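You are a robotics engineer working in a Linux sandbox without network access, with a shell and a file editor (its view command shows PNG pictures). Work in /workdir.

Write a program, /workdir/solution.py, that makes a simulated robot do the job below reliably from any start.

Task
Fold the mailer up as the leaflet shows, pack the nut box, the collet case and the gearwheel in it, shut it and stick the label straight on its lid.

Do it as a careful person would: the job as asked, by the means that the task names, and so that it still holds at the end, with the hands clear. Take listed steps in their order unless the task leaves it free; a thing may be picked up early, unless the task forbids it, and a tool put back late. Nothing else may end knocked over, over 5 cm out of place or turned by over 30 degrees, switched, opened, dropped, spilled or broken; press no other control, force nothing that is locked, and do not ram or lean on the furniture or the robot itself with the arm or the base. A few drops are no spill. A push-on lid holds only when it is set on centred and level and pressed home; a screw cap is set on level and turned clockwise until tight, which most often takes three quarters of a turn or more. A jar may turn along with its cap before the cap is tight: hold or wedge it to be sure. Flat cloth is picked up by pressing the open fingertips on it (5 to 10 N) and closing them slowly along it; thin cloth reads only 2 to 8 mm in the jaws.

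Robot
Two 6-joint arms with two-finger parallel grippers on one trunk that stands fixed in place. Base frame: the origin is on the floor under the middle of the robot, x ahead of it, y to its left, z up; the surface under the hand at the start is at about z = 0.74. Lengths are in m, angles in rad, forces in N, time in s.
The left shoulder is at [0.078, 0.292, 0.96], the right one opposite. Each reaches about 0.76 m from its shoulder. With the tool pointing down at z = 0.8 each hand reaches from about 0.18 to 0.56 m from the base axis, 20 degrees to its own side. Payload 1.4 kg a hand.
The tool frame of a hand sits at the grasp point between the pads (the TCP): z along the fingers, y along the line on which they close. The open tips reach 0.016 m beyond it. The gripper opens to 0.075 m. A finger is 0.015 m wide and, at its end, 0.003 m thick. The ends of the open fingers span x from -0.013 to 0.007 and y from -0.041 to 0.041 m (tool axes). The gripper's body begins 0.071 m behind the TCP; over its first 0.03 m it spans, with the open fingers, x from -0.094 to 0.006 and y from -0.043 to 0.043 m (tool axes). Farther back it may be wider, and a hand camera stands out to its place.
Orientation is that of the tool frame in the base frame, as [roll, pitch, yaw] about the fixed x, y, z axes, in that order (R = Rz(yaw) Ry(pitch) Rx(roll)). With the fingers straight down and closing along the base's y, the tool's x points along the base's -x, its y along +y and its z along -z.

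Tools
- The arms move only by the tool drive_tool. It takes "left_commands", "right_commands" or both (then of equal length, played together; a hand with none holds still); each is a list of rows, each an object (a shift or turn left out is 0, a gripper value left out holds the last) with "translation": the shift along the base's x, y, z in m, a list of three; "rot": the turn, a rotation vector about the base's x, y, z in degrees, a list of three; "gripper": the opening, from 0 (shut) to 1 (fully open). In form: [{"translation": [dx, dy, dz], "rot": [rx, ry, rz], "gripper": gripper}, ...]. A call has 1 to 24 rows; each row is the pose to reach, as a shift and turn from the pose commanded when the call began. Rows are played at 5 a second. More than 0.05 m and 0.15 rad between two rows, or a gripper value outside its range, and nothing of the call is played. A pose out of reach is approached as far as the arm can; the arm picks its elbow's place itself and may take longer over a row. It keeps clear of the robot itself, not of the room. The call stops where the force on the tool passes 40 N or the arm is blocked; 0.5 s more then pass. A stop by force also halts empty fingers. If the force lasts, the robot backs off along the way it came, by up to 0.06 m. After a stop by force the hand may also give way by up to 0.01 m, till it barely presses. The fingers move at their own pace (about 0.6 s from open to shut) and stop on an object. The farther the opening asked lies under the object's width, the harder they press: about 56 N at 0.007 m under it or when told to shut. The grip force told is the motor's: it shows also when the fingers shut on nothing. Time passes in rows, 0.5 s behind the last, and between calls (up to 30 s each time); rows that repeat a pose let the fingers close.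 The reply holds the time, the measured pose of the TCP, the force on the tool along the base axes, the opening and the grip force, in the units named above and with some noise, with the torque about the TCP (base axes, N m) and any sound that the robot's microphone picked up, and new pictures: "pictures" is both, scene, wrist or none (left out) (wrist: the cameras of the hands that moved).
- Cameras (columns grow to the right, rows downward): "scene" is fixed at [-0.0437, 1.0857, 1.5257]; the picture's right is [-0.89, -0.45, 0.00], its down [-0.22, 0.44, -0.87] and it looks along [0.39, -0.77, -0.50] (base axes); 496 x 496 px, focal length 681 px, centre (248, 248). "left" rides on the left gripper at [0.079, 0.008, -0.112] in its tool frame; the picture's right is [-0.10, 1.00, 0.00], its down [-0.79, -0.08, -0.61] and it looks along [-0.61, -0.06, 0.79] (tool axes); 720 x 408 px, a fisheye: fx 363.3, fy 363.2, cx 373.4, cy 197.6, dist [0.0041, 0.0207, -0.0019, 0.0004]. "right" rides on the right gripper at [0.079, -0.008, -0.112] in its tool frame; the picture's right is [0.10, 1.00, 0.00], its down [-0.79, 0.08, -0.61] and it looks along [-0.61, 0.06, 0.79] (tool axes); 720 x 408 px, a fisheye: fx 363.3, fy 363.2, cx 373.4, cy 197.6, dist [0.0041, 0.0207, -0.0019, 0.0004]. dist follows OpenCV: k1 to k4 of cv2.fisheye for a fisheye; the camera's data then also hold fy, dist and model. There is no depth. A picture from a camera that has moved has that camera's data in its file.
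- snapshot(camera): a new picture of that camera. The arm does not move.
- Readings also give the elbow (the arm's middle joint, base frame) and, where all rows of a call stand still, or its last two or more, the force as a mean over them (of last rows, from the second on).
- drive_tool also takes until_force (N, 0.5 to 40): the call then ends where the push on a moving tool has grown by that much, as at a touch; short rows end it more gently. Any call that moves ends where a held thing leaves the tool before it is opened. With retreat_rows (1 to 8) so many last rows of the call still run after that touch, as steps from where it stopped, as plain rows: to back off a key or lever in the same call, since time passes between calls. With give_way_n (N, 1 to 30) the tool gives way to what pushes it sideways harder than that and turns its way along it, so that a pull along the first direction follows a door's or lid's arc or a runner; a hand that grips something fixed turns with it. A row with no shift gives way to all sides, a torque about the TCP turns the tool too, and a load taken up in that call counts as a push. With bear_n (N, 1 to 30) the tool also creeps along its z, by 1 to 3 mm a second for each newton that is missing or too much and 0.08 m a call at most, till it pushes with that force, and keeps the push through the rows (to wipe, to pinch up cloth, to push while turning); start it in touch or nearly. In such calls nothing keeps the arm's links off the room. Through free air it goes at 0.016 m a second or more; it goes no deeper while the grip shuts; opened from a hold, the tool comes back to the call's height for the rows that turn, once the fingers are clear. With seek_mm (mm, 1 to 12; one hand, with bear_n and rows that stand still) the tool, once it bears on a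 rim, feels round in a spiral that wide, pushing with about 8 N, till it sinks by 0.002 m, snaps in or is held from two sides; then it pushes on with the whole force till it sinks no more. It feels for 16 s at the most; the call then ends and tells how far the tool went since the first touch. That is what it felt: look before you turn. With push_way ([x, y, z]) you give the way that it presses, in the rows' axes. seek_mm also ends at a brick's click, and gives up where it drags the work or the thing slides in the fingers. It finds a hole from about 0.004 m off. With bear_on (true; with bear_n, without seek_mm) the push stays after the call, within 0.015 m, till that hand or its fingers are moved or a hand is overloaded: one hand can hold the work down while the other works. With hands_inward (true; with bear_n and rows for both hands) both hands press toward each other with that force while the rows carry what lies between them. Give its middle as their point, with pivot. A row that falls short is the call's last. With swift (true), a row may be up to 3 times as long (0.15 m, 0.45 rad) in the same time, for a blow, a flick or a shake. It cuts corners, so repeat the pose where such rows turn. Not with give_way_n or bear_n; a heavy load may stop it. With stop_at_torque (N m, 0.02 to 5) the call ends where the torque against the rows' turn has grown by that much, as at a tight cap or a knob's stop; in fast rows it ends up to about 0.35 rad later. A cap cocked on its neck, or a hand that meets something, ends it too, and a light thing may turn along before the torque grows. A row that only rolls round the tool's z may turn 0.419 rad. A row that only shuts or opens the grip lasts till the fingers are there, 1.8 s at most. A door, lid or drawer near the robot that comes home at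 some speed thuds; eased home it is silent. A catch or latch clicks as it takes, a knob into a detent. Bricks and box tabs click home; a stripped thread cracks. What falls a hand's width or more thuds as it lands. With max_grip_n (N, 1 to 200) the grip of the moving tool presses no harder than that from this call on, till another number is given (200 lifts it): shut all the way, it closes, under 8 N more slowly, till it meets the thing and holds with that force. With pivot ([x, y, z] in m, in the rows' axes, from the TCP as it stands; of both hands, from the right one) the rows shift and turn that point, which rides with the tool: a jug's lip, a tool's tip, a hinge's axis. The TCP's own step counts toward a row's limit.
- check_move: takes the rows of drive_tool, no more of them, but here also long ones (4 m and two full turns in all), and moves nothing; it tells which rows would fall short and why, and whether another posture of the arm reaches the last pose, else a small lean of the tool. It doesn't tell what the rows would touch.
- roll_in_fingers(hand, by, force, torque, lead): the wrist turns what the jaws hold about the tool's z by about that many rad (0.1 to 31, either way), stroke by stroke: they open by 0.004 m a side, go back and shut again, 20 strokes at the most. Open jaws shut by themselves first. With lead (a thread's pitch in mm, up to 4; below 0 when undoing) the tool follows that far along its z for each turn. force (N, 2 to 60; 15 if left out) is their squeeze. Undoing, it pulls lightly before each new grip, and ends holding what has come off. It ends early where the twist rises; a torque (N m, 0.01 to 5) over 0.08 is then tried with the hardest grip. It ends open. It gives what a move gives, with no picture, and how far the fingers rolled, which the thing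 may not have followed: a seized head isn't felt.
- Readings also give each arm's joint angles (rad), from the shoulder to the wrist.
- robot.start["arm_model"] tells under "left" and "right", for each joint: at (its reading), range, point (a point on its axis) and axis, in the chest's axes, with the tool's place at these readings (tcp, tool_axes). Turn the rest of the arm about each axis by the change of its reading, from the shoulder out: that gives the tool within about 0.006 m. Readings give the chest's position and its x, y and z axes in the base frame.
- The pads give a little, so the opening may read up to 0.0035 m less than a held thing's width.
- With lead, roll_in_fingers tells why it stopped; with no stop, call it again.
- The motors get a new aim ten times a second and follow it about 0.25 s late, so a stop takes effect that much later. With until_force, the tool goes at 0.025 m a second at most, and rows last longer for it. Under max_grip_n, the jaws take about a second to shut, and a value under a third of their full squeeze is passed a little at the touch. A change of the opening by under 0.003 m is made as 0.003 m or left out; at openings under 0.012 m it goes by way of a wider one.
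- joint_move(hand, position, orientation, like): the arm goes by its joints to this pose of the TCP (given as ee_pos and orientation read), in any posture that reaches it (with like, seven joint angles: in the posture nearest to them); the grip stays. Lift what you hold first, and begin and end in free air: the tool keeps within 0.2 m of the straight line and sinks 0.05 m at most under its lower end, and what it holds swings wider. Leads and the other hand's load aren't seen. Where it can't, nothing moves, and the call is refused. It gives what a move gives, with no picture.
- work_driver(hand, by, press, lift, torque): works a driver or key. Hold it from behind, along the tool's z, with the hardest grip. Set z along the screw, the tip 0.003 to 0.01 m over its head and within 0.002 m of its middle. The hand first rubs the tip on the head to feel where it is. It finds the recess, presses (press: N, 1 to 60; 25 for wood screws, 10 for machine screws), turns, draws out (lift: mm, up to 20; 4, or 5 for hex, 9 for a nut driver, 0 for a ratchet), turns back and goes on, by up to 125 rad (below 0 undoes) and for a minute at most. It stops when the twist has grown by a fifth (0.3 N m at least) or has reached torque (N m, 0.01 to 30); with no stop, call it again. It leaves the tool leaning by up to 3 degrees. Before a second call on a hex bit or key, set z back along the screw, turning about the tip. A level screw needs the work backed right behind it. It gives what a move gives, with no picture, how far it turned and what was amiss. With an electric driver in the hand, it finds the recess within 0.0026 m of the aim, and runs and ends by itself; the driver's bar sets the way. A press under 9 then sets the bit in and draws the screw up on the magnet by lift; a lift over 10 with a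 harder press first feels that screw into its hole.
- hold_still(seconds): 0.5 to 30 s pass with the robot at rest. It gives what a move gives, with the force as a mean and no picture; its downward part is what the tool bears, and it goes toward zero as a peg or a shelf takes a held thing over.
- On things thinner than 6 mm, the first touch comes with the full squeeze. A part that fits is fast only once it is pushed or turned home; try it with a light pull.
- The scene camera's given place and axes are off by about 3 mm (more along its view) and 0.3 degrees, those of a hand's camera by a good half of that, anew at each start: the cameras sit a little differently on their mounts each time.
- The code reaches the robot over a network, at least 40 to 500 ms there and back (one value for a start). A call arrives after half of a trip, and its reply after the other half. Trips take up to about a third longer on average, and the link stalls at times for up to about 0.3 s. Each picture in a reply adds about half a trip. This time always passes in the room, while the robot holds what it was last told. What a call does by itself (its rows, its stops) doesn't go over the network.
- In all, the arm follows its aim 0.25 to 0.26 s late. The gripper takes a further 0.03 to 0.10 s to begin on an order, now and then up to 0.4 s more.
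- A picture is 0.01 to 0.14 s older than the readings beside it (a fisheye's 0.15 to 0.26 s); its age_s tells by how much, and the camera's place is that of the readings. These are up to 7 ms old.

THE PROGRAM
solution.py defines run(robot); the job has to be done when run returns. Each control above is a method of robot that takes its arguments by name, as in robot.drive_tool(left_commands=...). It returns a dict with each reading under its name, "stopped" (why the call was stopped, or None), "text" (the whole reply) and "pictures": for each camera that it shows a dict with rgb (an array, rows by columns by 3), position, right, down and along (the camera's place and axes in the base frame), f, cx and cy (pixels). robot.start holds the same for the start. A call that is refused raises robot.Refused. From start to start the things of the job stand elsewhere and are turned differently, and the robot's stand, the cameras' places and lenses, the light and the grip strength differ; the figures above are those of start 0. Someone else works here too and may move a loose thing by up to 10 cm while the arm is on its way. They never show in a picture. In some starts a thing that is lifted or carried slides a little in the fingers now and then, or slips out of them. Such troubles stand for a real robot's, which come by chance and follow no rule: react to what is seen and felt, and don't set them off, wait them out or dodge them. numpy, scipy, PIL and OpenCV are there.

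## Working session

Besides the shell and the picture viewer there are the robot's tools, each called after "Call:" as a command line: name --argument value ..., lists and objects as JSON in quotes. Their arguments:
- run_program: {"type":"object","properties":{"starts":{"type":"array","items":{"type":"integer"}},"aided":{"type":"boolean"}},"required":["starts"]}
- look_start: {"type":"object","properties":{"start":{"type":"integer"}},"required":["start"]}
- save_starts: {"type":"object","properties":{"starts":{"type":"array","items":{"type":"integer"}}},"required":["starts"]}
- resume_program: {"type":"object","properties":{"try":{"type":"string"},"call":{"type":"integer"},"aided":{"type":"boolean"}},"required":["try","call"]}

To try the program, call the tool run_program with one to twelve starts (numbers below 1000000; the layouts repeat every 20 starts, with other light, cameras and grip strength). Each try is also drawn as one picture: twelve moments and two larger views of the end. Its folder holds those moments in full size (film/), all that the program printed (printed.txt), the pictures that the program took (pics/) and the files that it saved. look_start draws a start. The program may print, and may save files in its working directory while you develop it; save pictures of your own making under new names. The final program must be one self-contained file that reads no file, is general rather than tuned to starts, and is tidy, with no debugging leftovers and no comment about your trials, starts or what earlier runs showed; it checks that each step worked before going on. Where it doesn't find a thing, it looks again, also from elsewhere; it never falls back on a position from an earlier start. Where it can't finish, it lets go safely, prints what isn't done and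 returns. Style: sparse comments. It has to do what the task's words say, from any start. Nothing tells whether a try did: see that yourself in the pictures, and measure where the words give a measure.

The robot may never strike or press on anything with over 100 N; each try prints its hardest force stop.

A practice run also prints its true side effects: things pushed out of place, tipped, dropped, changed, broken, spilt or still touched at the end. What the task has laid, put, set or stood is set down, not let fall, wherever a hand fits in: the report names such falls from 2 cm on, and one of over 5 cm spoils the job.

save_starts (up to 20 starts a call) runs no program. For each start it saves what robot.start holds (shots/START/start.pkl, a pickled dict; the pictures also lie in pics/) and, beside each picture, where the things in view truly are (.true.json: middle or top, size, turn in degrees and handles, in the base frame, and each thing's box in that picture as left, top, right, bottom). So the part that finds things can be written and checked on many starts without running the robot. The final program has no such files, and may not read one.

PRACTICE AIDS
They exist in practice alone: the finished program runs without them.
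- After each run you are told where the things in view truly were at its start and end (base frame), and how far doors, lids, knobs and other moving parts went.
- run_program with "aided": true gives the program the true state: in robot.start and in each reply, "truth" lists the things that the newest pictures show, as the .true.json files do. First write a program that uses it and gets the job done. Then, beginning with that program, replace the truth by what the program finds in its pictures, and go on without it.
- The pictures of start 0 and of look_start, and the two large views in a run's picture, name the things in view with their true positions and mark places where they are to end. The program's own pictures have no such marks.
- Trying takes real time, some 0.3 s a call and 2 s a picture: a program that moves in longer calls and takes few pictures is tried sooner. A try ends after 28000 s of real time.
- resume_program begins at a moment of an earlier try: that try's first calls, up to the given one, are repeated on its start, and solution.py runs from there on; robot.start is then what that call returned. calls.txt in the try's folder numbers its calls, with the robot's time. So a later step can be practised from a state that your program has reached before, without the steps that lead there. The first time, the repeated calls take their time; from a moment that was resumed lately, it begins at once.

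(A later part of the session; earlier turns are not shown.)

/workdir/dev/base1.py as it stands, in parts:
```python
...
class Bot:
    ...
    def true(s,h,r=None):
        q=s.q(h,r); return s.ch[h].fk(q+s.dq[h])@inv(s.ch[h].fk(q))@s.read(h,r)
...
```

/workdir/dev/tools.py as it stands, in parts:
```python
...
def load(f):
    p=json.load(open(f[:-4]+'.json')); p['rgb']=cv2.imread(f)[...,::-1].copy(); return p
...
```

```bash
cd /workdir/dev; cat ops4.py ops5.py ops6.py; for f in e19.py e20.py e21.py e22.py; do echo "#### $f"; cat $f; done; cat mk pr
```

```text
RAIL=np.array([4,0,-65.]); UP=np.array([0,0,1.])
def swing(j,h,hinge,az,length,a0,top,pitch,lean,f0,wait=2,deep=22,most=7,rest=None):
    """Shut fingers take a panel by its free edge and push it round."""
    e=Edge(j,h,hinge,az,length,pitch); T=lambda a:e.u(a+90); flat=a0<6; d0=min(length*sin(a0)+1.5,deep); down=-3.*UP*(d0<deep)
    def W(a,out=0,up=0):
        l=lean(a); d=d0; e.length=length
        if a>103-l: e.length-=d; d=0
        return e.at(a,l,d,out,up,-6-0.38*d)
    out=5 if flat else 10
    j.go(h,[W(a0,out+4,45),W(a0,out,5)],0,f=(0,0,0),hold=1,max_grip_n=20)
    if d0<deep: j.go(h,W(a0,out),f=down,hold=1,step=0.001); e.zero(UP)
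    j.go(h,[W(a0,out-1),W(a0,2)],f=e.force(0,5 if flat else 3.5)+down*0.6,hold=2,step=0.0015); j.see('contact',h,False)
    if flat: e.zero(e.u(0))
    A=[a0,a0+2,a0+5]+list(np.arange(a0+10,top-2,5))+[top]; C=[A[:5]]+[A[i:i+4] for i in range(5,len(A),4)]
    follow(j,h,W,T,C,f0,lambda a:e.force(a,np.interp(a,[a0,45,65],[5 if flat else 3.5,2,0])),most)
    j.see('top',h); j.wait(wait)
    a=rest or top*0.62-14; j.go(h,[W(x) for x in np.linspace(top,a,6)],f=[(0,0,0)])
    j.go(h,[W(a,10,3),W(a,20,50)],hold=1)
def hold_wall(j,h,force=20):
    sg=SIDE[h]; G=lambda z:j.P(h,(-24,sg*80,z),ry(-41)@DOWN,RAIL)
    j.go(h,G(74),30,hold=1,max_grip_n=22); j.go(h,G(69),f=(0,0,-4),step=0.001); j.go(h,g=0,hold=5)
    j.b.twist[h]=j.V(sg*0.7,0,0); j.go(h,G(68),f=(2,0,-force),hold=5); j.held=np.array([-10,sg*80.]); j.see('holder',h)
def side(j,h):
    sg=SIDE[h]; n='RL'[sg>0]
    def get(k): j.folds[k]=0; j.see('rest',h,move=True); return j.folds[k]
    a=j.folds.get('inner'+n,0)
    if a<10: pry(j,h,(-33,sg*153.5),sg*90,64.6,10); a=get('inner'+n); assert a>8
    swing(j,h,(-25,sg*155.1),sg*90,63,a+1,170,21,lambda a:np.interp(a,[90,150],[25,10]),1.2,6,18); assert get('inner'+n)>70; j.save('n1')
    swing(j,h,(-28,sg*83.2),sg*90,72.5,1,52,21,lambda a:18,2.5); a=get('outer'+n); assert a>8
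    swing(j,h,(-28,sg*83.2),sg*90,72.5,a+1,92,21,lambda a:25,2.5,6,24); assert get('outer'+n)>35; j.save('n2')
def latch(j,h):
    sg=SIDE[h]; b=j.b; G=lambda z,y=82:j.P(h,(-24,sg*y,z),ry(-41)@DOWN,RAIL); b.heard.clear()
    j.go(h,j.P(h,(4,sg*76,40),ry(-38)@DOWN,np.array([4,0,16.])),30,f=(0,0,0),hold=1,max_grip_n=4); j.see('a',h)
    j.go(h,G(79,80),hold=1,step=0.006); j.go(h,g=21,hold=3); j.see('b',h)
    j.go(h,G(71),f=(0,0,-4),step=0.001,hold=1); j.go(h,G(70),f=(3,0,-18),hold=4); j.go(h,g=10,hold=6); j.see('in',h)
    for f in(27,30,32,34,34):
        j.go(h,G(70),f=(f/5,0,-f),hold=4); j.wait(2); j.see(f'{f} {b.last[h+"_wrist_force"]}',h)
        if not b.heard: j.go(h,g=20,hold=4); j.wait(2); j.see('open',h)
        if not b.heard: j.go(h,g=10,hold=6); j.see('in',h)
        if b.heard: break
    j.go(h,G(76),f=(0,0,0),hold=3); j.go(h,g=30,hold=3); j.see('free',h)
    return bool(b.heard)
def pry(j,h,hinge,az,length,pitch,top=50,lean=12,push=7):
    """The pad of the open gripper lifts a flat panel by friction on its edge."""
    e=Edge(j,h,hinge,az,length,pitch); down=-4*UP; W=lambda a,out=0,up=0:e.at(a,lean,0,out,up)
    j.go(h,[W(0,9,50),W(0,6,6)],e.op,f=(0,0,0),hold=1,max_grip_n=40)
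    j.go(h,W(0,6),f=down,hold=1,step=0.001); e.zero(UP)
    j.go(h,[W(0,4),W(0,1)],f=e.force(0,push)+down,hold=3,step=0.0015); j.see('contact',h,False); e.zero(e.u(0))
    A=[0,1,3,6]+list(range(10,top+1,5))
    j.go(h,[W(a) for a in A],f=[e.force(a,push,1+a/40) for a in A],hold=1); ok=j.grip(h)>0.6; j.see('top',h)
    if ok: j.wait(2)
    j.go(h,W(top),f=(0,0,0),hold=1)
    j.go(h,[W(a,2+3*k) for k,a in enumerate(np.linspace(top,top*0.5,5))]+[W(top/2,20,35)],hold=1)
    return ok
def pack(j,xy,yaw,y,width):
    b=j.b; h='left'; b.at[h]=TIP; P=lambda z:aim([xy[0],xy[1],0.74+z/1e3],yaw,35)
    j.go(h,[pose([0,0,0.1])@P(40),P(40)],62,f=(0,0,0),hold=1,max_grip_n=20); j.go(h,P(7),hold=2,step=0.01); j.go(h,g=0,hold=6); j.see('got',h,False)
    roll=np.sign(y)*12; W=lambda z,x=-1:j.A(x,y,z,0,35,-roll*-1)
    up=pose([0,0,0.13])@P(7); j.go(h,[P(40),up,j.A(-25,150,125,0,35),j.A(-20,y,110,0,35),W(85,-10),W(60),W(17)],hold=2,step=0.025); j.see('in',h)
    j.go(h,g=j.op(h)+9,hold=3); j.go(h,[W(60),W(85,-10),j.A(-20,y,110,0,35),j.A(-25,150,125,0,35)],step=0.025); j.see('out',h,'scene',True)
    print([(t['name'],np.round(1e3*apply(inv(j.F),t['centre'])),t['tilt']) for t in b.last['truth'] if t['name'] in('nut box','collet case','gearwheel')])
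def wing(j,h,top=168):
    sg=SIDE[h]; key='wing'+'RL'[sg>0]; w0=j.folds.get(key,0)
    R=lambda w:tilt(*[np.interp(w,[45,90,130,150],v) for v in([80,70,55,45],[80,70,55,45],[42,45,53,57])],sg)
    W=lambda w,gap=0:touch(j,h,key,(116.5+52,sg*(72.5+40)),R(w),gap,**{key:w,'lid':0})
    G=W(w0,12)[0]; j.go(h,[pose(j.V(0,sg*0.06,0.03))@G,G],0,f=(0,0,0),hold=1,max_grip_n=20); j.see('by',h)
    for A in([w0,15,30,45],[60,75,90],[105,120,135],[150,160,top]):
        j.go(h,[W(w)[0] for w in A],f=[W(w)[1]*(0.5+w/150) for w in A],step=0.01,hold=1); j.see(f' {A[-1]}',h,'scene')
    j.wait(5); j.see('held',h)
    j.go(h,[W(w)[0] for w in(150,130,110,95,80)]+[W(75,8)[0]],f=[(0,0,0)],step=0.02)
    j.go(h,pose(j.V(-0.03,sg*0.06,0.03))@j.b.goal[h],hold=1); j.see('rest',h,move=True)
def flap(j,h,top=118):
    sg=SIDE[h]; L0=j.folds.get('lid',0); a0=j.folds.get('flap',0)
    def W(a,up=0):
        T=frames(np.eye(4),dict(j.folds,lid=np.interp(a,[a0,a0+30],[L0,8]),flap=a))['flap']; p=apply(T,[0.275-np.interp(a,[60,110],[0,0.004]),sg*0.02,0.0015-np.interp(a,[0,80],[0,0.0015])])*1e3
        d=np.array([51.5,p[1],66.5])-p; d/=np.linalg.norm(d)
        return j.P(h,p+[0,0,up],ry(-np.interp(a,[0,60],[15,28]))@rx(-sg*10)@DOWN,np.array([-2.5,0,16])),d
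    j.go(h,[pose(j.V(-0.05,0,0))@W(a0,25)[0],W(a0,20)[0],W(a0,6)[0]],0,f=(0,0,0),hold=1); j.see('by',h)
    j.go(h,W(a0)[0],f=(0,0,-2),hold=1,step=0.002); j.see('on',h)
    for A in([5,10,15,20,25,30],[40,50,60],[70,80,90],[100,110,top]):
        j.go(h,[W(a)[0] for a in A],f=[W(a)[1]*np.interp(a,[20,70],[3,1.8]) for a in A],step=0.006,hold=1); j.see(f' {A[-1]}',h,'scene')
    j.wait(6); j.see('held',h)
    j.go(h,[W(a)[0] for a in(100,80,65)]+[W(60,25)[0]],f=[(0,0,0)],step=0.02,hold=1); j.see('rest',h,'scene',True)
def steady(j,h):
    sg=SIDE[h]; G=lambda z,d=0:j.A(-30,sg*79.8,z,0,48)@pose([0,0,-d/1e3]); j.b.at[h]=TIP
    j.go(h,[G(110,20),G(70,20)],40,f=(0,0,0),hold=1,max_grip_n=22); j.b.sync(h); j.go(h,G(48),hold=2); j.see('at',h,False); j.go(h,g=0,hold=5)
    j.go(h,G(48),f=(0,0,-10),hold=3); j.see('steady',h,move=True)
def unsteady(j,h):
    drop(j,h,40,40); j.go(h,j.A(-60,SIDE[h]*200,150,0,25))
def steady(j,h):
    sg=SIDE[h]; G=lambda z,d=0:j.A(-51.5,sg*45,z,-sg*90,48)@pose([0,0,-d/1e3]); j.b.at[h]=TIP
    j.go(h,[G(110,30),G(70,10)],40,f=(0,0,0),hold=1,max_grip_n=22); j.b.sync(h); j.go(h,G(50),hold=2); j.see('at',h,False); j.go(h,g=0,hold=5)
    j.go(h,G(50),f=(0,0,-8),hold=3); j.see('steady',h,move=True)
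def unsteady(j,h):
    drop(j,h,40,50); j.go(h,j.A(-60,SIDE[h]*200,150,-SIDE[h]*45,25))
def wing(j,h,top=168):
    sg=SIDE[h]; key='wing'+'RL'[sg>0]; w0=j.folds.get(key,0)
    R=lambda w:tilt(*[np.interp(w,[0,45,90,130,150],v) for v in([88,80,70,55,45],[88,80,70,55,45],[42,42,45,53,57])],sg)
    W=lambda w,gap=0:touch(j,h,key,(116.5+52,sg*(72.5+43)),R(w),gap,**{key:w,'lid':np.interp(w,[0,20,90,130],[0,4,3,-2])})
    G=W(w0,12)[0]; j.go(h,[pose(j.V(0,sg*0.06,0.03))@G,G],0,f=(0,0,0),hold=1,max_grip_n=20); j.see('by',h)
    A=[w0]+list(np.arange(w0+5,top-5,10))+[top]
    follow(j,h,lambda w:W(w)[0],lambda w:W(w)[1],[A[:3]]+[A[i:i+3] for i in range(3,len(A),3)],2.0,most=5)
    j.wait(5); j.see('held',h)
    j.go(h,[W(w)[0] for w in(150,130,110,95,80)]+[W(75,8)[0]],f=[(0,0,0)],step=0.02)
    j.go(h,pose(j.V(-0.03,sg*0.06,0.03))@j.b.goal[h],hold=1); j.see('rest',h,move=True)
def flap(j,h,top=104):
    sg=SIDE[h]; deep=16
    def W(a,L=0,out=0):
        T=frames(np.eye(4),dict(j.folds,lid=L,flap=a))['flap']; t=min(a+L,50); z=np.array([sin(t)*cos(58),-sg*sin(58),-cos(t)*cos(58)])
        n=T[:3,2]; tau=math.asin(n@z); y=n-(n@z)*z; y*=-sg/np.linalg.norm(y); R=np.c_[np.cross(y,z),y,z]; j.b.at[h]=np.array([-0.003,0,0.016-deep/2e3])
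        return j.F@pose(apply(T,[0.2155+0.022,sg*(0.068-deep/2e3),0.0015])-R@j.b.at[h]-z*out/1e3,R),max(0,2+deep*1.15*math.sin(abs(tau)))*(abs(tau)>0.02),n
    a0=j.folds.get('flap',0); L0=j.folds.get('lid',0)
    j.go(h,[W(a0,L0,80)[0],W(a0,L0,40)[0]],40,f=(0,0,0),hold=1,max_grip_n=20); j.go(h,W(a0,L0)[0],hold=2); j.see('at',h); j.go(h,g=0,hold=5); j.see('grab',h,False)
    for A in([10,20,30,40,50],[60,70,80],[88,96,top]):
        K=[W(a) for a in A]; j.go(h,[k[0] for k in K],[k[1] for k in K],turn=0.2,hold=2); j.see(f' {A[-1]}',h,'scene')
    j.wait(6); j.see('held',h)
    j.go(h,[W(a)[0] for a in(85,70,58)],16); j.go(h,g=30,hold=2); j.go(h,W(58,0,50)[0],hold=1); j.see('rest',h,move=True)
def tuck(j,h):
    sg=SIDE[h]; r=42; y=sg*8
    def W(L,a,op=None,lean=None,rear=False,up=0):
        T=frames(np.eye(4),dict(j.folds,lid=L,flap=a)); A=1e3*apply(T['flap'],[0.2155+r/1e3,y/1e3,0]); B=1e3*apply(T['lid'],[0.2155-r/1e3,y/1e3,0])
        if lean is None: lean=math.degrees(math.atan2(B[2]-A[2],B[0]-A[0]))
        if op is None: op=np.linalg.norm(A-B)
        R=ry(-lean)@rz(-sg*90)@ry(-40)@DOWN; s=np.sign(R[0,1])*(1 if rear else -1)
        return j.P(h,(B if rear else A)+[0,0,up],R,np.array([4,s*op/2,16.])),op
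    def do(K,tag,**kw):
        P=[];O=[]; A,a=j.b.goal[h],j.op(h)
        for B,c in K:
            m=max(steps(A,B,0.006,0.1),int(abs(c-a)/8)+1); P+=[lerp(A,B,i/m) for i in range(1,m+1)]; O+=list(np.linspace(a,c,m+1)[1:]); A,a=B,c
        j.go(h,P,O,hold=2,**kw); j.see(tag,h,'scene'); print('    ',j.look(h,False))
    a0=j.folds['flap']; G=W(0,a0,72,0,up=12)[0]
    j.go(h,[pose(j.V(-0.03,sg*0.06,0.02))@G,G],72,f=(0,0,0),hold=1,max_grip_n=20); j.see('by',h)
    do([W(2,a0,72,0),W(6,75,72,0),W(8,95,72,0)],'95',f=(0.3,0,-1.5))
    do([W(12,118,66,0),W(22,118,55,0),W(32,118)],'118',f=(0,0,-1.2))
    do([W(42,118),W(52,118)],'52',f=(-0.3,0,-1.5))
    do([W(58,116),W(65,114)],'65',f=(-0.3,0,-1.8))
    j.save('s')
    do([W(68,100,72,20,True),W(78,95,74,5,True),W(90,90,74,0,True)],'shut',f=(0,0,-3))
    do([W(90,90,74,0,True)],'press',f=(0,0,-8))
    do([W(90,90,74,0,True,30)],'off',f=(0,0,0))
def play(j,h,K,step=0.006,**kw):
    P=[];O=[]; A,a=j.b.goal[h],j.op(h)
    for B,c in K:
        m=max(steps(A,B,step,0.1),int(abs(c-a)/8)+1); P+=[lerp(A,B,i/m) for i in range(1,m+1)]; O+=list(np.linspace(a,c,m+1)[1:]); A,a=B,c
    j.go(h,P,O,**kw)
def flap(j,h,top=128):
    sg=SIDE[h]
    def W(a,L=0,op=3,r=42,out=0,gap=0):
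        T=frames(np.eye(4),dict(j.folds,lid=L,flap=a))['flap']; R=ry(-min(a+L,52))@rz(-sg*90)@ry(-40)@DOWN
        p=1e3*apply(T,[0.2155+r/1e3,sg*0.02,-gap/1e3])
        return j.P(h,p-out*R[:,2],R,np.array([0,np.sign(R[0,1])*op/2,16.]))
    a0=j.folds.get('flap',0); L0=j.folds.get('lid',0)
    j.go(h,[W(a0,L0,40,out=70,gap=18),W(a0,L0,40,out=35,gap=18)],40,f=(0,0,0),hold=1,max_grip_n=15); j.go(h,W(a0,L0,40,gap=18),hold=2); j.see('at',h); j.go(h,g=0,hold=5); j.see('grab',h,False)
    j.go(h,[W(a) for a in(10,20,30,40,52)],hold=1); j.see(' 52',h,'scene')
    n=lambda a:np.array([-cos(a),0,-sin(a)]); F=lambda a:1.5*n(a)+0.6*n(a+90)
    play(j,h,[(W(55,0,20),20),(W(65,0,45),45),(W(80,0,60,43),60)],f=F(65),hold=1); j.see(' 80',h,'scene')
    play(j,h,[(W(90,0,60,44),60),(W(105,0,60,45),60)],f=F(95),hold=1); j.see(' 105',h,'scene')
    play(j,h,[(W(115,0,60,45),60),(W(top,0,60,45),60)],f=1.8*n(top),hold=2); j.see(' top',h,'scene')
    j.wait(6); j.see('held',h)
    j.go(h,[W(a,0,60,48) for a in(110,90,70)]+[W(62,0,60,48,30,5)],f=[(0,0,0)],hold=1); j.see('rest',h,'scene',True)
def hold_wing(j,h):
    sg=SIDE[h]; G=lambda d=0:j.A(50,sg*98,122,-sg*90,50)@pose([0,0,-d/1e3]); j.b.at[h]=TIP
    j.go(h,G(70),50,f=(0,0,0),hold=1,max_grip_n=22); j.b.sync(h); j.go(h,G(),hold=2); j.see('at',h); j.go(h,g=0,hold=5)
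    j.go(h,G(),f=(0,0,-5),hold=3); j.see('wing held',h,move=True)
def flap_pose(j,h,a,gap=0):
    Y=25; R=tilt(np.interp(a,[0,90],[5,Y]),np.interp(a,[0,90],[5,Y]),np.interp(a,[0,60,110,150],[30,26,36,52]),SIDE[h])
    return touch(j,h,'flap',(215.5+np.interp(a,[0,40,90],[36,42,46]),0),R,gap,flap=a,lid=1)
def flap(j,h,top=168):
    W=lambda a,gap=0:flap_pose(j,h,a,gap); a0=j.folds.get('flap',0)
    G=W(a0,14)[0]; A=pose([0,0,0.04])@G
    j.go(h,[pose(j.V(-0.09,0,0))@A,A,G],0,f=(0,0,0),hold=1,max_grip_n=20); j.see('by',h)
    A=[a0]+list(np.arange(a0+5,top-5,10))+[top]
    follow(j,h,lambda w:W(w)[0],lambda w:W(w)[1],[A[:3]]+[A[i:i+3] for i in range(3,len(A),3)],1.8,most=5)
    j.wait(5); j.see('held',h,'scene')
    j.go(h,[W(w)[0] for w in(150,130,110,95,80)]+[W(75,8)[0]],f=[(0,0,0)],step=0.02)
    j.go(h,pose(j.V(-0.08,SIDE[h]*0.03,0.0))@j.b.goal[h],hold=1); j.see('rest',h,move=True)
def wing_pose(j,h,w,gap=0):
    sg=SIDE[h]; key='wing'+'RL'[sg>0]; Y=np.interp(w,[0,60,90],[92,85,75]); R=tilt(Y-np.interp(w,[0,80],[40,90]),Y,np.interp(w,[0,70],[50,60]),sg)
    return touch(j,h,key,(116.5+np.interp(w,[0,60],[42,34]),sg*(72.5+38)),R,gap,**{key:w,'lid':np.interp(w,[0,20,90,130],[0,4,3,-2])})
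def wing(j,h,top=166):
    sg=SIDE[h]; key='wing'+'RL'[sg>0]; w0=j.folds.get(key,0); W=lambda w,gap=0:wing_pose(j,h,w,gap)
    G=W(w0,12)[0]; j.go(h,[pose(j.V(0,sg*0.06,0.03))@G,G],0,f=(0,0,0),hold=1,max_grip_n=20); j.see('by',h)
    A=[w0]+list(np.arange(w0+5,top-5,10))+[top]
    follow(j,h,lambda w:W(w)[0],lambda w:W(w)[1],[A[:3]]+[A[i:i+3] for i in range(3,len(A),3)],2.2,most=6)
    j.wait(5); j.see('held',h,'scene')
    j.go(h,[W(w)[0] for w in(150,130,110,95,80)]+[W(75,8)[0]],f=[(0,0,0)],step=0.02)
    j.go(h,pose(j.V(-0.03,sg*0.06,0.03))@j.b.goal[h],hold=1); j.see('rest',h,move=True)
def home(j,h): j.go(h,j.A(-60,SIDE[h]*200,150,-SIDE[h]*45,25))
def wing_pose(j,h,w,gap=0):
    sg=SIDE[h]; key='wing'+'RL'[sg>0]; Y=np.interp(w,[0,60,100,145],[88,82,65,45]); R=tilt(Y-np.interp(w,[0,80],[30,75]),Y,np.interp(w,[0,70,130],[48,60,66]),sg)
    return touch(j,h,key,(116.5+np.interp(w,[0,60],[42,31]),sg*(72.5+37)),R,gap,**{key:w,'lid':np.interp(w,[0,20,90,130],[0,4,3,-2])})
def steady(j,h,to=None):
    sg=SIDE[h]; G=lambda z,d=0:j.A(-51.5,sg*45,z,-sg*90,48)@pose([0,0,-d/1e3]); j.b.at[h]=TIP
    j.go(h,[G(110,30),G(70,10)],40,f=(0,0,0),hold=1,max_grip_n=22); j.b.sync(h); j.go(h,G(50),hold=2); j.go(h,g=0,hold=5)
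    if to is not None: j.F=to; j.go(h,G(52),hold=3,step=0.01,turn=0.05)
    j.go(h,G(50),f=(0,0,-8),hold=3); j.see('steady',h,move=True)
def lid_pose(j,h,L,gap=0,y=30):
    Y=np.interp(L,[0,50,90],[90,88,80]); return touch(j,h,'lid',(116.5+np.interp(L,[0,40],[78,86]),SIDE[h]*y),tilt(Y,Y,np.interp(L,[0,60,90],[52,42,30]),SIDE[h]),gap,lid=L)
def nose_pose(j,h,L,a,gap=0):
    return touch(j,h,'flap',(215.5+36,SIDE[h]*15),tilt(35,35,np.interp(L+a,[110,160],[42,55]),SIDE[h]),gap,lid=L,flap=a)
def tuck(j,h):
    b=j.b; o=OTHER[h]; a0=j.folds['flap']; L0=j.folds.get('lid',0)
    G=lid_pose(j,h,L0,12)[0]; j.go(h,[pose(j.V(0,SIDE[h]*0.06,0.04))@G,G],0,f=(0,0,0),hold=1,max_grip_n=20); b.sync(h); j.see('by',h)
    follow(j,h,lambda L:lid_pose(j,h,L)[0],lambda L:lid_pose(j,h,L)[1],[[L0,5,10],[20,30,38]],1.2,most=3); j.see('lid',h,move=True)
    G=nose_pose(j,o,38,a0,10)[0]; j.go(o,[pose(j.V(-0.04,SIDE[o]*0.04,0.03))@G,G],0,f=(0,0,0),hold=1,max_grip_n=20); b.sync(o); j.see('by',o)
    follow(j,o,lambda a:nose_pose(j,o,38,a)[0],lambda a:nose_pose(j,o,38,a)[1],[[a0,100,110,118]],1.3,most=3); j.see('nose',o,move=True)
    for A in([42,46,50],[54,58,62],[66]):
        P={h:[lid_pose(j,h,L) for L in A],o:[nose_pose(j,o,L,np.interp(L,[50,66],[118,111])) for L in A]}
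        b.go(**{k:[p[0] for p in v] for k,v in P.items()},**{'f'+k[0]:[j.V(*p[1])*1.3 for p in v] for k,v in P.items()},step=0.004,hold=1); j.see(f'{A[-1]}',o); j.see('  ',h,False)
    j.go(o,pose(j.V(-0.05,SIDE[o]*0.03,0.03))@b.goal[o],f=(0,0,0),ramp=1)
    follow(j,h,lambda L:lid_pose(j,h,L)[0],lambda L:lid_pose(j,h,L)[1],[[70,75,80],[85,90]],2,most=6); j.see('down',o)
    j.go(h,lid_pose(j,h,90)[0],f=(0,0,-8),hold=4); j.wait(4); j.see('press',h,False); j.see('',o)
    j.go(h,lid_pose(j,h,90,40)[0],f=(0,0,0),ramp=1,hold=2); j.see('off',o); j.wait(20); j.see('later',o,move=True)
def ridge_pose(j,h,L,up=0,pitch=None):
    p=1e3*apply(frames(np.eye(4),dict(j.folds,lid=L))['lid'],[0.217,SIDE[h]*0.003,0]); pitch=pitch or np.interp(L,[0,30,50,70],[66,62,55,50])
    return j.P(h,p+[0,0,up],tilt(28,28,pitch,SIDE[h]),np.array([4,0,-6.]))
def nose_pose(j,h,L,a,gap=0):
    return touch(j,h,'flap',(215.5+np.interp(L,[50,64],[46,34]),SIDE[h]*4),tilt(55,55,np.interp(L+a,[125,165],[52,60]),SIDE[h]),gap,lid=L,flap=a)
def tuck(j,h):
    b=j.b; o=OTHER[h]; a0=j.folds['flap']; L0=j.folds.get('lid',0); W=lambda L,up=0:ridge_pose(j,h,L,up)
    j.go(h,[pose(j.V(-0.06,SIDE[h]*0.04,0))@W(L0,45),W(L0,15)],0,f=(0,0,0),hold=1,max_grip_n=20); b.sync(h); j.see('by',h)
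    T=lambda L:np.array([-sin(18),0,-cos(18)])
    for A,f in(([L0,3,6,10,15],3),([20,25,30],2.6),([35,40,46],2.2)):
        j.go(h,[W(L) for L in A],f=[f*T(L) for L in A],step=0.004,hold=1); j.see(f'{A[-1]}',h,'scene')
    j.see('lid',o,move=True)
    G=nose_pose(j,o,46,a0,10)[0]; j.go(o,[pose(j.V(-0.03,SIDE[o]*0.05,0.02))@G,G],0,f=(0,0,0),hold=1,max_grip_n=20); b.sync(o); j.see('by',o)
    for K in([(46,a0),(46,100),(46,110),(46,118)],[(50,117),(54,115)],[(58,113),(62,112),(66,111)]):
        N=[nose_pose(j,o,*k) for k in K]
        b.go(**{h:[W(k[0]) for k in K],o:[n[0] for n in N],'f'+h[0]:[j.V(-1,0,-1.8)],'f'+o[0]:[j.V(*n[1])*1.3 for n in N]},step=0.004,hold=1); j.see(f'{K[-1]}',o); j.see('  ',h,False)
    j.go(o,pose(j.V(-0.04,SIDE[o]*0.05,0.02))@b.goal[o],f=(0,0,0),ramp=1); j.go(o,j.A(-50,SIDE[o]*150,150,-SIDE[o]*70,35))
    j.go(h,[W(L) for L in(72,78)],f=(0,0,-2.5),step=0.004,hold=1); j.see('78',o)
    j.go(h,W(78,15),f=(0,0,0),ramp=1,hold=2); j.see('let',o,move=True)
    b.at[h]=TIP; G=lambda z:j.A(-35,0,z,-SIDE[h]*28,30)
    j.go(h,[G(115),G(100)]); j.go(h,G(69),f=(0,0,-3),step=0.004,hold=1); j.see('down',o)
    j.go(h,G(68),f=(0,0,-10),hold=4); j.wait(4); j.see('press',h,False); j.see('',o)
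    j.go(h,G(130),f=(0,0,0),ramp=1,hold=2); j.see('off',o); j.wait(20); j.see('later',o,move=True)
def ridge_pose(j,h,L,up=0):
    p=1e3*apply(frames(np.eye(4),dict(j.folds,lid=L))['lid'],[0.217,SIDE[h]*0.008,0]); Y=np.interp(L,[10,40],[35,56])
    return j.P(h,p+[0,0,up],tilt(Y,Y,np.interp(L,[0,30,50,70],[66,64,62,60]),SIDE[h]),np.array([4,0,-6.]))
def nose_pose(j,h,L,a,gap=0):
    return touch(j,h,'flap',(215.5+np.interp(L,[50,64],[46,34]),SIDE[h]*8),tilt(62,62,np.interp(L+a,[125,165],[54,60]),SIDE[h]),gap,lid=L,flap=a)
#### e19.py
Job.quiet=[k for k in PANELS if k not in('lid','flap','wingL','wingR')]
def run(robot):
    b,j=resume(robot); C=pose([0.365,-0.06,0.74])
    try:
        tuck(j,'left'); j.save('t')
    finally: dump(b)
#### e20.py
def lab(j,cam):
    t=[t for t in j.b.snap(cam)['truth'] if t['name']=='label']; print('   ',t and {k:v for k,v in t[0].items() if k!='name'})
def run(robot):
    b,j=resume(robot); h='right'; b.at[h]=TIP
    try:
        b.go(left=aim([0.43,-0.05,0.90],-50,45)); b.sync(h)
        L=pose([0.56,-0.28,0.806]); R=rz(65)@ry(-72)@rz(-90)@DOWN; T=pose(np.array([-0.029,-0.019,0])-R@TIP,R); G=L@T
        b.go(right=aim([0.42,-0.33,0.90],55,45,0,-45)); b.go(right=G@pose([0,0,-0.04]),gr=0.4,hold=1); b.sync(h); b.go(right=G,hold=2,step=0.01); lab(j,'left'); lab(j,h)
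        b.go(gr=0,hold=5,max_grip_n=20); j.see('got',h,False); lab(j,'left')
        for d in([-0.005,0,0.012],[-0.012,0,0.03],[-0.05,0,0.05]):
            b.go(right=pose(d)@G,hold=2,step=0.004); j.see('pull',h,False); lab(j,'left')
        lab(j,h); j.save('u')
    finally: dump(b)
#### e21.py
def lab(j,cam):
    t=[t for t in j.b.snap(cam)['truth'] if t['name']=='label']; print('   ',t and (np.round(1e3*apply(inv(j.F),t[0]['centre'])),t[0]['yaw']+90,t[0]['tilt'],t[0]['foot_top_z']))
def run(robot):
    b,j=resume(robot); h='right'; o='left'; b.at[h]=b.at[o]=TIP
    try:
        R=rz(62)@ry(-74)@rz(-90)@DOWN; G=lambda z,x=0,y=0:j.P(h,(-29+x,-19+y,68+z),R,TIP*1e3)
        Q=lambda x,y,z:j.A(x,y,68+z,-75,40)
        j.go(o,Q(-10,110,70)); j.go(h,[G(70,20,-60),G(60,4,2)],hold=2,step=0.02); b.sync(h); j.see('over',h,False); lab(j,o)
        for z in(35,20,8): j.go(h,G(z,4*(z/35)**2,2*(z/35)**2),hold=1,step=0.003); j.see(f'z {z}',h,False); lab(j,o)
        j.go(h,G(4),hold=1,step=0.002); lab(j,o); j.save('v')
        for x,y in((25,10),(-5,12)):
            j.go(o,[Q(x,y,25),Q(x,y,8)]); j.go(o,Q(x,y,0),f=(0,0,-4),step=0.002,hold=1); j.go(o,Q(x,y,0),f=(0,0,-7),hold=3); j.see('press',o,False)
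            if x>0: j.go(o,Q(x,y,25),f=(0,0,0),ramp=1)
        lab(j,'scene')
        j.go(h,g=12,hold=3); j.go(h,G(10),hold=1,step=0.002); lab(j,h)
        for d in(10,20,40): j.go(h,G(10,-d*cos(62),-d*sin(62)),hold=1,step=0.002); j.see('out',h,False); lab(j,h)
        j.go(h,G(60,-30,-80)); j.go(o,[Q(-5,12,25),Q(-10,110,70)],f=(0,0,0),ramp=1,hold=1); lab(j,o)
    finally: dump(b)
#### e22.py
def run(robot):
    b=Bot(robot); h='left'
    try:
        j=Job(b,calibrate(b,true_frame(robot.start['truth']))); b.at[h]=np.array([0,0,0.016]); F=j.F
        G=lambda z,x=0,y=0,a=0:F@pose([x/1e3,y/1e3,0],rz(a))@aim(np.array([0,20,z])/1e3,-20,10)
        j.go('right',j.A(-60,-250,150))
        j.go(h,[G(60),G(10)],70,hold=1); j.go(h,G(3),f=(0,0,-4),step=0.001,hold=2); j.see('on',h)
        j.go(h,G(3,0,30),f=[(0,1.5,-5)],step=0.003,hold=3); j.see('left',h)
        j.go(h,G(3,-30,30),f=[(-1.5,0,-5)],step=0.003,hold=3); j.see('back',h)
        j.go(h,G(3,-30,30,-12),f=[(0,0,-8)],turn=0.03,hold=3); j.see('turn',h)
        j.go(h,G(3,-30,0,-12),f=[(0,-5,-12)],step=0.003,hold=3); j.see('right',h)
    finally: dump(b)
#!/bin/bash
# mk [cp.pkl] files...
cd /workdir/dev
if [[ $1 == *.pkl ]]; then python3 -c "
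import pickle,base64;print('import pickle,base64\nCP=pickle.loads(base64.b64decode(%r))'%base64.b64encode(open('$1','rb').read()))" > cp.py; shift; else echo > cp.py; fi
cat kin.py cam.py flat.py arm.py box.py base1.py ops.py ops2.py ops3.py ops4.py ops5.py ops6.py cp.py "$@" > ../solution.py; python3 -m py_compile ../solution.py
#!/bin/bash
# short view of the newest run's print-out
d=$(ls -d /workdir/runs/*/ | tail -1); echo $d; sed 's/ rot \[[^]]*\]//; s/  */ /g; s/\[ /[/g; s/ op 0.0 g [0-9.]*//' $d/printed.txt | grep -v -E '^ (File|~|\^|got =|return )' | cut -c1-${1:-200}
```

```bash
cd /workdir/dev; cat tools.py clear.py; for f in e12.py e13.py e14.py e15.py e16.py e17.py e18.py; do echo "#### $f"; cat $f; done
```

```text
import json,pickle,glob,sys
exec(open('/workdir/dev/kin.py').read()); exec(open('/workdir/dev/cam.py').read())
np.set_printoptions(suppress=True,precision=4,linewidth=200)
def load(f):
    p=json.load(open(f[:-4]+'.json')); p['rgb']=cv2.imread(f)[...,::-1].copy(); return p
def save(n,im): cv2.imwrite('/workdir/v/'+n,np.ascontiguousarray(im[...,::-1]))
S0=pickle.load(open('/workdir/shots/0/start.pkl','rb'))
CH={h:Chain(S0['arm_model'][h],np.array(S0['chest position'])) for h in('left','right')}
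exec(open('/workdir/dev/box.py').read()); exec(open('/workdir/dev/clear.py').read())
TIP=np.array([-0.003,0,0.016])
def aim(tip,yaw=0,pitch=0,roll=0,spin=0,off=TIP):
    R=rz(yaw)@ry(-pitch)@rx(roll)@rz(spin)@DOWN
    return pose(np.asarray(tip,float)-R@off+[0,0,0.009*abs(R[2,0])+0.002*abs(R[2,1])],R)
from scipy.spatial import ConvexHull
import itertools
def _box(x,y,z): return np.array(list(itertools.product(x,y,z)),float)
def _cyl(c,r,z): return np.array([(c+r*math.cos(a),r*math.sin(a),k) for a in np.arange(8)*math.pi/4+math.pi/8 for k in z])
class Cvx:
    def __init__(s,name,V,step=0.007):
        s.name=name; s.V=np.array(V)/1e3; H=ConvexHull(s.V); s.E=np.unique(np.round(H.equations,6),axis=0); P=[]
        for t in H.simplices:
            a,b,c=s.V[t]; n=int(max(np.linalg.norm(a-b),np.linalg.norm(a-c),np.linalg.norm(b-c))/step)+1
            P+=[a+(b-a)*i/n+(c-a)*j/n for i in range(n+1) for j in range(n+1-i)]
        P=np.array(P); s.P=P[np.unique(np.round(P/step*1.5),axis=0,return_index=True)[1]]; s.P=np.r_[s.P,s.V]
    def d(s,P): return (P@s.E[:,:3].T+s.E[:,3]).max(1)
def _fing(sg):
    sec=lambda z,x,t:[(a,sg*b,z) for a in(x,4) for b in(0,t)]
    return [Cvx('tip',sec(16,-9,3)+sec(0,-22,6),0.004),Cvx('fing',sec(0,-22,6)+sec(-20,-42,10),0.005),Cvx('fing2',sec(-20,-42,10)+sec(-44,-75,17)),Cvx('root',_box((-97,5),(0,sg*29),(-62,-44)))]
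FING={sg:_fing(sg) for sg in(1,-1)}
BODY=[Cvx('rail',_box((-94,8),(-44,44),(-84,-58))),Cvx('motor',np.r_[_cyl(-44,33,(-84,-175)),_box((-94,-75),(-15,15),(-84,-108))],0.01),Cvx('stalk',_box((-15,80),(-12,12),(-135,-118)),0.01),Cvx('cam',_box((66,100),(-22,22),(-136,-102))),Cvx('wrist',_box((-84,-4),(-45,45),(-275,-175)),0.015)]
def pieces(T,op): return [(c,T@pose([0,sg*op/2,0])) for sg in(1,-1) for c in FING[sg]]+[(c,T) for c in BODY]
def cloud(pc): return np.concatenate([apply(T,c.P) for c,T in pc])
def dist(pc,P,skip=()):
    best=(9,None,0)
    for c,T in pc:
        if c.name in skip: continue
        d=c.d(apply(inv(T),P)); i=d.argmin()
        if d[i]<best[0]: best=(d[i],c.name,i)
    return best
def _grid(poly):
    g=np.array(list(itertools.product(np.arange(-0.3,0.3,0.006),repeat=2)),np.float32); pl=poly[:,:2].astype(np.float32)
    lo,hi=pl.min(0),pl.max(0); g=g[((g>=lo)&(g<=hi)).all(1)]
    g=[p for p in g if cv2.pointPolygonTest(pl,(float(p[0]),float(p[1])),False)>0]
    for a,b in zip(pl,np.roll(pl,1,0)): g+=list(np.linspace(a,b,int(np.linalg.norm(a-b)/0.004)+2))
    return np.c_[np.array(g),np.full(len(g),0.0015)]
GRID={k:_grid(v[3]) for k,v in PANELS.items()}
def envs(lx,ly):
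    X,Y=lx*1e3,ly*1e3
    return [Cvx('table',_box((X-320,X+200),(-900,900),(700,740)),1),Cvx('slab',_box((-200,168),(-470,470),(600,848)),1),
      Cvx('label',_box((X-43,X+43),(Y-30,Y+30),(800,808)),1),Cvx('post',_box((X+5,X+50),(Y-32,Y+32),(740,806)),1),Cvx('disp',np.r_[_box((X+65,X+148),(Y-42,Y+42),(740,800)),_box((X+85,X+125),(Y-35,Y+35),(740,822))],1),
      Cvx('leaflet',[(X-25,Y+y,740) for y in(365,785)]+[(X+168,Y+y,z) for y in(365,785) for z in(740,1005)]+[(X+110,Y+y,1005) for y in(365,785)],1)]
def margin(ch,T,q):
    q,e=ch.ik(T,q,80)
    m=np.minimum(q-ch.lim[:,0],ch.lim[:,1]-q)*[1,1,1,1,1,1]; pass
    return (m.min() if e<5e-4 else -e*10),int(m.argmin()),q
def draw(items,name='a.png',c=(0.35,0,0.82),sc=1100,W=470):
    out=[]
    for ax in([[0,-1,0],[-1,0,0]],[[0,-1,0],[0,0,-1]],[[1,0,0],[0,0,-1]]):
        im=np.full((W,W,3),255,np.uint8); px=lambda P:np.int32((np.asarray(P)-c)@np.array(ax).T*sc+W/2)
        for P,col,hull in items:
            u=px(P); cv2.polylines(im,[cv2.convexHull(u) if hull else u],True,col,1,cv2.LINE_AA)
        out.append(im)
    return np.hstack(out)
def scene_items(F,folds,hands,env=[]):
    T=frames(F,folds); it=[(apply(T[k],v[3]),(190,120,30),0) for k,v in PANELS.items()]+[(c.V,(0,150,0),1) for c in env]
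    for h,(G,op) in hands.items(): it+=[(apply(T,c.V),(200,0,0) if h=='left' else (0,0,200),1) for c,T in pieces(G,op)]
    return it
def report(F,folds,hands,env,skip=('tip',),Q={}):
    T=frames(F,folds); names=np.concatenate([[k]*len(g) for k,g in GRID.items()]); B=np.concatenate([apply(T[k],g) for k,g in GRID.items()])
    pc={h:pieces(*v) for h,v in hands.items()}; o={}
    for h in pc:
        d,n,i=dist(pc[h],B,skip); o[h[0]+'box']=(d*1e3-1.5,f'{n}-{names[i]}')
        P=cloud([c for c in pc[h] if c[0].name not in('tip','fing')]); d,n,i=dist([(c,np.eye(4)) for c in env],P); o[h[0]+'env']=(d*1e3,n)
        m,j,q=margin(CH[h],hands[h][0],Q.get(h,CH[h].q0)); o[h[0]+'ik']=(math.degrees(m),f'j{j+1}')
    if len(pc)==2:
        d,n,i=dist(pc['left'],cloud(pc['right'])); o['hh']=(d*1e3,n)
    return o
def show(o): return ' '.join(f'{k} {v[0]:.0f}({v[1]})' for k,v in o.items())
#### e12.py
def run(robot):
    b,j=resume(robot)
    front_wall(j); j.save('b')
    wing_lift(j); j.save('c')
    hook(j)
    j.save('d'); dump(b)
#### e13.py
def run(robot):
    b,j=resume(robot); h='left'
    j.go('right',[j.A(60,-140,260,20,15),j.A(-8,-170,110,90,38)])
    j.press('right',-8,-110,90,38,20); j.release('left')
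    j.go(h,j.F@pose([0.04,0.2,0.11],tilt(0,90,45,1)))
    ear(j,h,'back'); j.save('e')
    j.go(h,[j.F@pose([-0.02,0.19,0.13],tilt(85,80,25,1))])
    ear(j,h,'front')
    j.save('f'); dump(b)
#### e14.py
def run(robot):
    b,j=resume(robot); h='left'; j.folds['outerL']=45
    roll_over(j,h)
    j.save('i'); dump(b)
#### e15.py
def run(robot):
    b,j=resume(robot); h='left'; sg=1
    W=lambda x,z,p=38:j.P(h,(x,sg*79.8,z),ry(-p)@DOWN,np.array([4,0,16.]))
    j.go(h,W(15,40),22,f=(0,0,0),hold=1,max_grip_n=10); j.see('a',h)
    j.go(h,W(25,22),hold=2,step=0.005); j.see('b',h)
    j.go(h,W(28,12),hold=2,step=0.005); j.see('c',h)
    j.go(h,W(28,12),13,hold=3); j.see('d',h)
    j.go(h,W(28,6),f=(0,0,-6),hold=3); j.see('e',h)
    j.go(h,W(28,6),10,f=(0,0,-14),hold=5); j.see('f',h); print('     ',j.look('scene',False))
    j.go(h,W(28,6),f=(0,0,-20),hold=5); j.see('f',h)
    j.go(h,g=0,hold=6); j.see('tight',h)
    j.go(h,W(28,16),30,f=(0,0,0),hold=4); j.see('free',h)
    dump(b)
#### e16.py
def run(robot):
    b,j=resume(robot); h='left'; j.held=np.array([-10,-80.])
    try:
        side(j,h)
        straddle(j,h); j.save('o')
    finally: dump(b)
#### e17.py
def run(robot):
    b=Bot(robot); rng=np.random.default_rng(0); D=[]
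    b.go(left=pose([0.3,0.45,1.0],DOWN),right=pose([0.38,-0.2,0.85],DOWN),hold=2); h='right'; q0=b.q(h); A=b.cmd[h]
    while len(D)<700:
        w=rng.uniform([0.08,-0.55,0.86],[0.27,0.08,1.08]); R=tilt(rng.uniform(-110,110),rng.uniform(-180,180),rng.uniform(0,60),-1)
        p=w+0.264*R[:,2]
        if p[0]<0.24 or p[2]<0.755 or p[2]>0.92: continue
        G=pose(p,R); q,e=b.ch[h].ik(G,q0,80)
        if e>1e-4: continue
        r=robot.check_move(right_commands=[{'translation':(p-A[:3,3]).tolist(),'rot':np.degrees(logr(R@A[:3,:3].T)).tolist()}])
        D.append((G,q,r['text']))
    pickle.dump(D,open('body.pkl','wb')); print(D[0][2][:600])
#### e18.py
Job.quiet=[k for k in PANELS if k not in('lid','flap','wingL','wingR')]
def run(robot):
    b,j=resume(robot)
    try:
        unsteady(j,'right'); flap(j,'left'); j.save('r'); tuck(j,'left'); j.save('t')
    finally: dump(b)
```

```bash
cd /workdir; python3 dev/m.py v/a.png 2 1.0 shots/2/pics/000_left.png shots/2/pics/000_right.png shots/16/pics/000_left.png shots/16/pics/000_right.png; cat dev/m.py; cat shots/2/pics/000_right.json; python3 -c "
import json
for t in json.load(open('shots/2/pics/000_right.true.json'))['things']: print(t)
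"; ls runs | tail -30; du -sh runs; df -h /workdir | tail -1
```

```text
import sys,cv2,numpy as np
# m.py out cols scale files...
out,cols,sc=sys.argv[1],int(sys.argv[2]),float(sys.argv[3])
ims=[]
for f in sys.argv[4:]:
    im=cv2.imread(f)
    if im is None: continue
    im=cv2.resize(im,None,fx=sc,fy=sc,interpolation=cv2.INTER_CUBIC if sc>1 else cv2.INTER_AREA)
    cv2.putText(im,f.split('/')[-1][:-4],(4,14),0,0.5,(0,255,255),1); ims.append(im)
H=max(i.shape[0] for i in ims);W=max(i.shape[1] for i in ims)
rows=(len(ims)+cols-1)//cols
o=np.zeros((rows*H,cols*W,3),np.uint8)
for k,i in enumerate(ims): o[k//cols*H:k//cols*H+i.shape[0],k%cols*W:k%cols*W+i.shape[1]]=i
cv2.imwrite(out,o)
{"position": [0.2608, -0.2095, 1.0763], "right": [-0.096, 0.9953, 0.0069], "down": [0.7852, 0.0715, 0.6151], "along": [0.6117, 0.0645, -0.7885], "f": 363.3, "cx": 373.4, "cy": 197.6, "fy": 363.2, "dist": [0.0041, 0.0207, -0.0019, 0.0004], "model": "fisheye", "age_s": 0.198}{'name': 'mailer', 'centre': [0.296, -0.203, 0.741], 'size': [0.166, 0.103, 0.003], 'yaw': -60.0, 'tilt': 0, 'foot_top_z': [0.74, 0.743], 'box': [272, -74, 496, 94]}
{'name': 'nut box', 'centre': [0.288, 0.187, 0.748], 'size': [0.056, 0.036, 0.017], 'yaw': -130.0, 'tilt': 0, 'foot_top_z': [0.74, 0.757], 'box': [679, 63, 720, 127]}
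{'name': 'mailer inside', 'top': [0.299, -0.201, 0.743], 'size': [0.122, 0.076], 'yaw': -60.0}
{'name': 'collet case', 'centre': [0.292, 0.31, 0.748], 'size': [0.06, 0.038, 0.017], 'yaw': -179.0, 'tilt': 0, 'foot_top_z': [0.74, 0.757], 'box': [723, 92, 768, 148]}
{'name': 'gearwheel', 'centre': [0.255, 0.098, 0.748], 'size': [0.039, 0.039, 0.017], 'yaw': 174.0, 'tilt': 0, 'foot_top_z': [0.74, 0.757], 'box': [641, 23, 685, 72]}
{'name': 'label', 'centre': [0.46, -0.38, 0.806], 'size': [0.06, 0.085, 0.0], 'yaw': -90.0, 'tilt': 0, 'foot_top_z': [0.805, 0.806], 'box': [149, 131, 214, 214]}
{'name': 'mailer back wall', 'centre': [0.368, -0.161, 0.741], 'moves': 'turns', 'axis': [0.5, -0.86, 0.0], 'pivot': [0.34, -0.177, 0.741], 'now': -0.0, 'shut_open': [90.0, 0.0], 'box': [328, 29, 507, 147]}
{'name': 'mailer right back ear', 'centre': [0.418, -0.25, 0.741], 'handles': [[0.424, -0.267, 0.741]], 'moves': 'turns', 'axis': [-0.86, -0.5, 0.0], 'pivot': [0.409, -0.23, 0.741], 'now': 0.0, 'shut_open': [90.0, 0.0], 'box': [289, 92, 356, 150]}
{'name': 'mailer right outer wall', 'centre': [0.354, -0.303, 0.741], 'moves': 'turns', 'axis': [-0.86, -0.5, 0.0], 'pivot': [0.337, -0.275, 0.741], 'now': -0.0, 'shut_open': [90.0, 0.0], 'box': [212, -8, 330, 120]}
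{'name': 'mailer left inner wall', 'centre': [0.202, -0.042, 0.741], 'handles': [[0.189, -0.021, 0.741]], 'moves': 'turns', 'axis': [0.86, 0.5, 0.0], 'pivot': [0.218, -0.069, 0.741], 'now': -0.0, 'shut_open': [90.0, 0.0], 'box': [523, -113, 622, 23]}
{'name': 'mailer front wall', 'centre': [0.223, -0.245, 0.741], 'moves': 'turns', 'axis': [-0.5, 0.86, 0.0], 'pivot': [0.251, -0.229, 0.741], 'now': 0.0, 'shut_open': [90.0, 0.0], 'box': [242, -137, 460, -2]}
{'name': 'mailer right wall top', 'centre': [0.372, -0.334, 0.741], 'moves': 'turns', 'axis': [-0.86, -0.5, 0.0], 'pivot': [0.37, -0.331, 0.741], 'now': -0.0, 'shut_open': [90.0, 0.0], 'box': [210, 25, 274, 119]}
{'name': 'mailer lid', 'centre': [0.439, -0.119, 0.741], 'moves': 'turns', 'axis': [0.5, -0.86, 0.0], 'pivot': [0.396, -0.145, 0.741], 'now': -0.0, 'shut_open': [90.0, 0.0], 'box': [364, 93, 515, 214]}
{'name': 'mailer left back ear', 'centre': [0.315, -0.073, 0.741], 'handles': [[0.304, -0.06, 0.741]], 'moves': 'turns', 'axis': [0.86, 0.5, 0.0], 'pivot': [0.329, -0.091, 0.741], 'now': 0.0, 'shut_open': [90.0, 0.0], 'box': [487, 19, 546, 95]}
{'name': 'mailer left wall top', 'centre': [0.219, -0.072, 0.741], 'moves': 'turns', 'axis': [0.86, 0.5, 0.0], 'pivot': [0.221, -0.075, 0.741], 'now': -0.0, 'shut_open': [90.0, 0.0], 'box': [523, -90, 558, 13]}
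{'name': 'mailer right front ear', 'centre': [0.276, -0.333, 0.741], 'handles': [[0.287, -0.346, 0.741]], 'moves': 'turns', 'axis': [-0.86, -0.5, 0.0], 'pivot': [0.262, -0.315, 0.741], 'now': -0.0, 'shut_open': [90.0, 0.0], 'box': [210, -69, 288, 16]}
068_start9
069_start9
070_start9
071_start9
072_start9
073_start9
074_start9
075_start9
076_start9
077_start9
078_start9
079_start9
080_start9
081_start9
082_start9
083_start9
084_start9
085_start9
086_start9
087_start9
088_start9
089_start9
090_start9
091_start9
092_start9
093_start9
094_start9
095_start0
095_start14
095_start3
1.2G	runs
/dev/vda        252G  2.6G   79G   4% /
```

View /workdir/v/a.png

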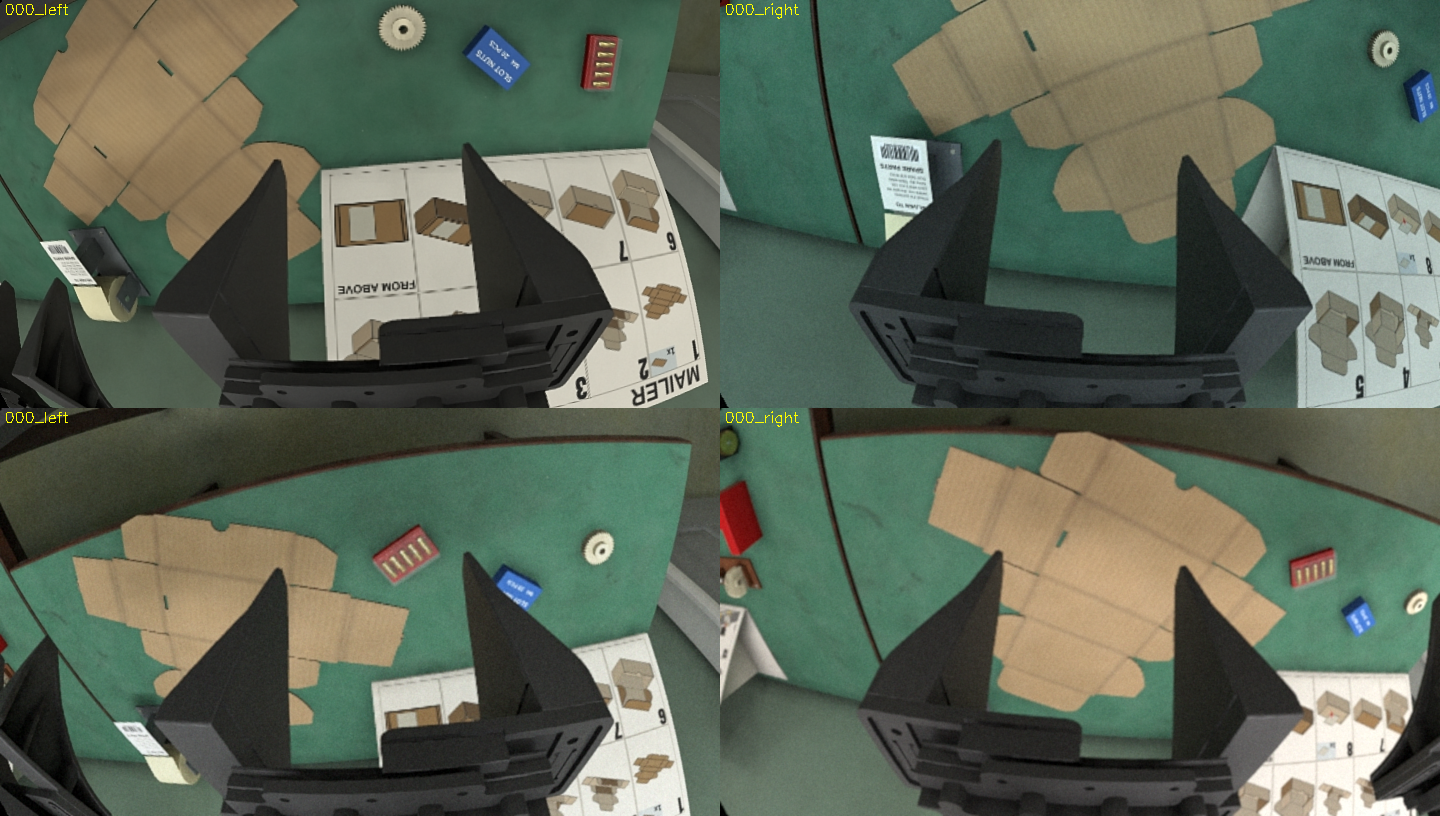

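```bash
cd /workdir; for d in runs/0[6-9]*; do echo -n "$(basename $d):$(ls $d/pics/*.png 2>/dev/null | wc -l) "; done; echo; ls runs/080_start9 runs/080_start9/pics | head -60
```

```text
060_start9:0 061_start9:0 062_start9:0 063_start9:0 064_start9:0 065_start9:0 066_start9:0 067_start9:0 068_start9:0 069_start9:0 070_start9:0 071_start9:0 072_start9:0 073_start9:0 074_start9:0 075_start9:0 076_start9:0 077_start9:0 078_start9:0 079_start9:0 080_start9:0 081_start9:6 082_start9:16 083_start9:25 084_start9:25 085_start9:15 086_start9:15 087_start9:23 088_start9:12 089_start9:24 090_start9:11 091_start9:15 092_start9:5 093_start9:8 094_start9:12 095_start0:16 095_start14:16 095_start3:16 
runs/080_start9:
calls.txt
cp_i.pkl
cp_n1.pkl
cp_n2.pkl
cp_o.pkl
film
film.png
log.pkl
printed.txt
solution.pyls: cannot access 'runs/080_start9/pics': No such file or directory
```

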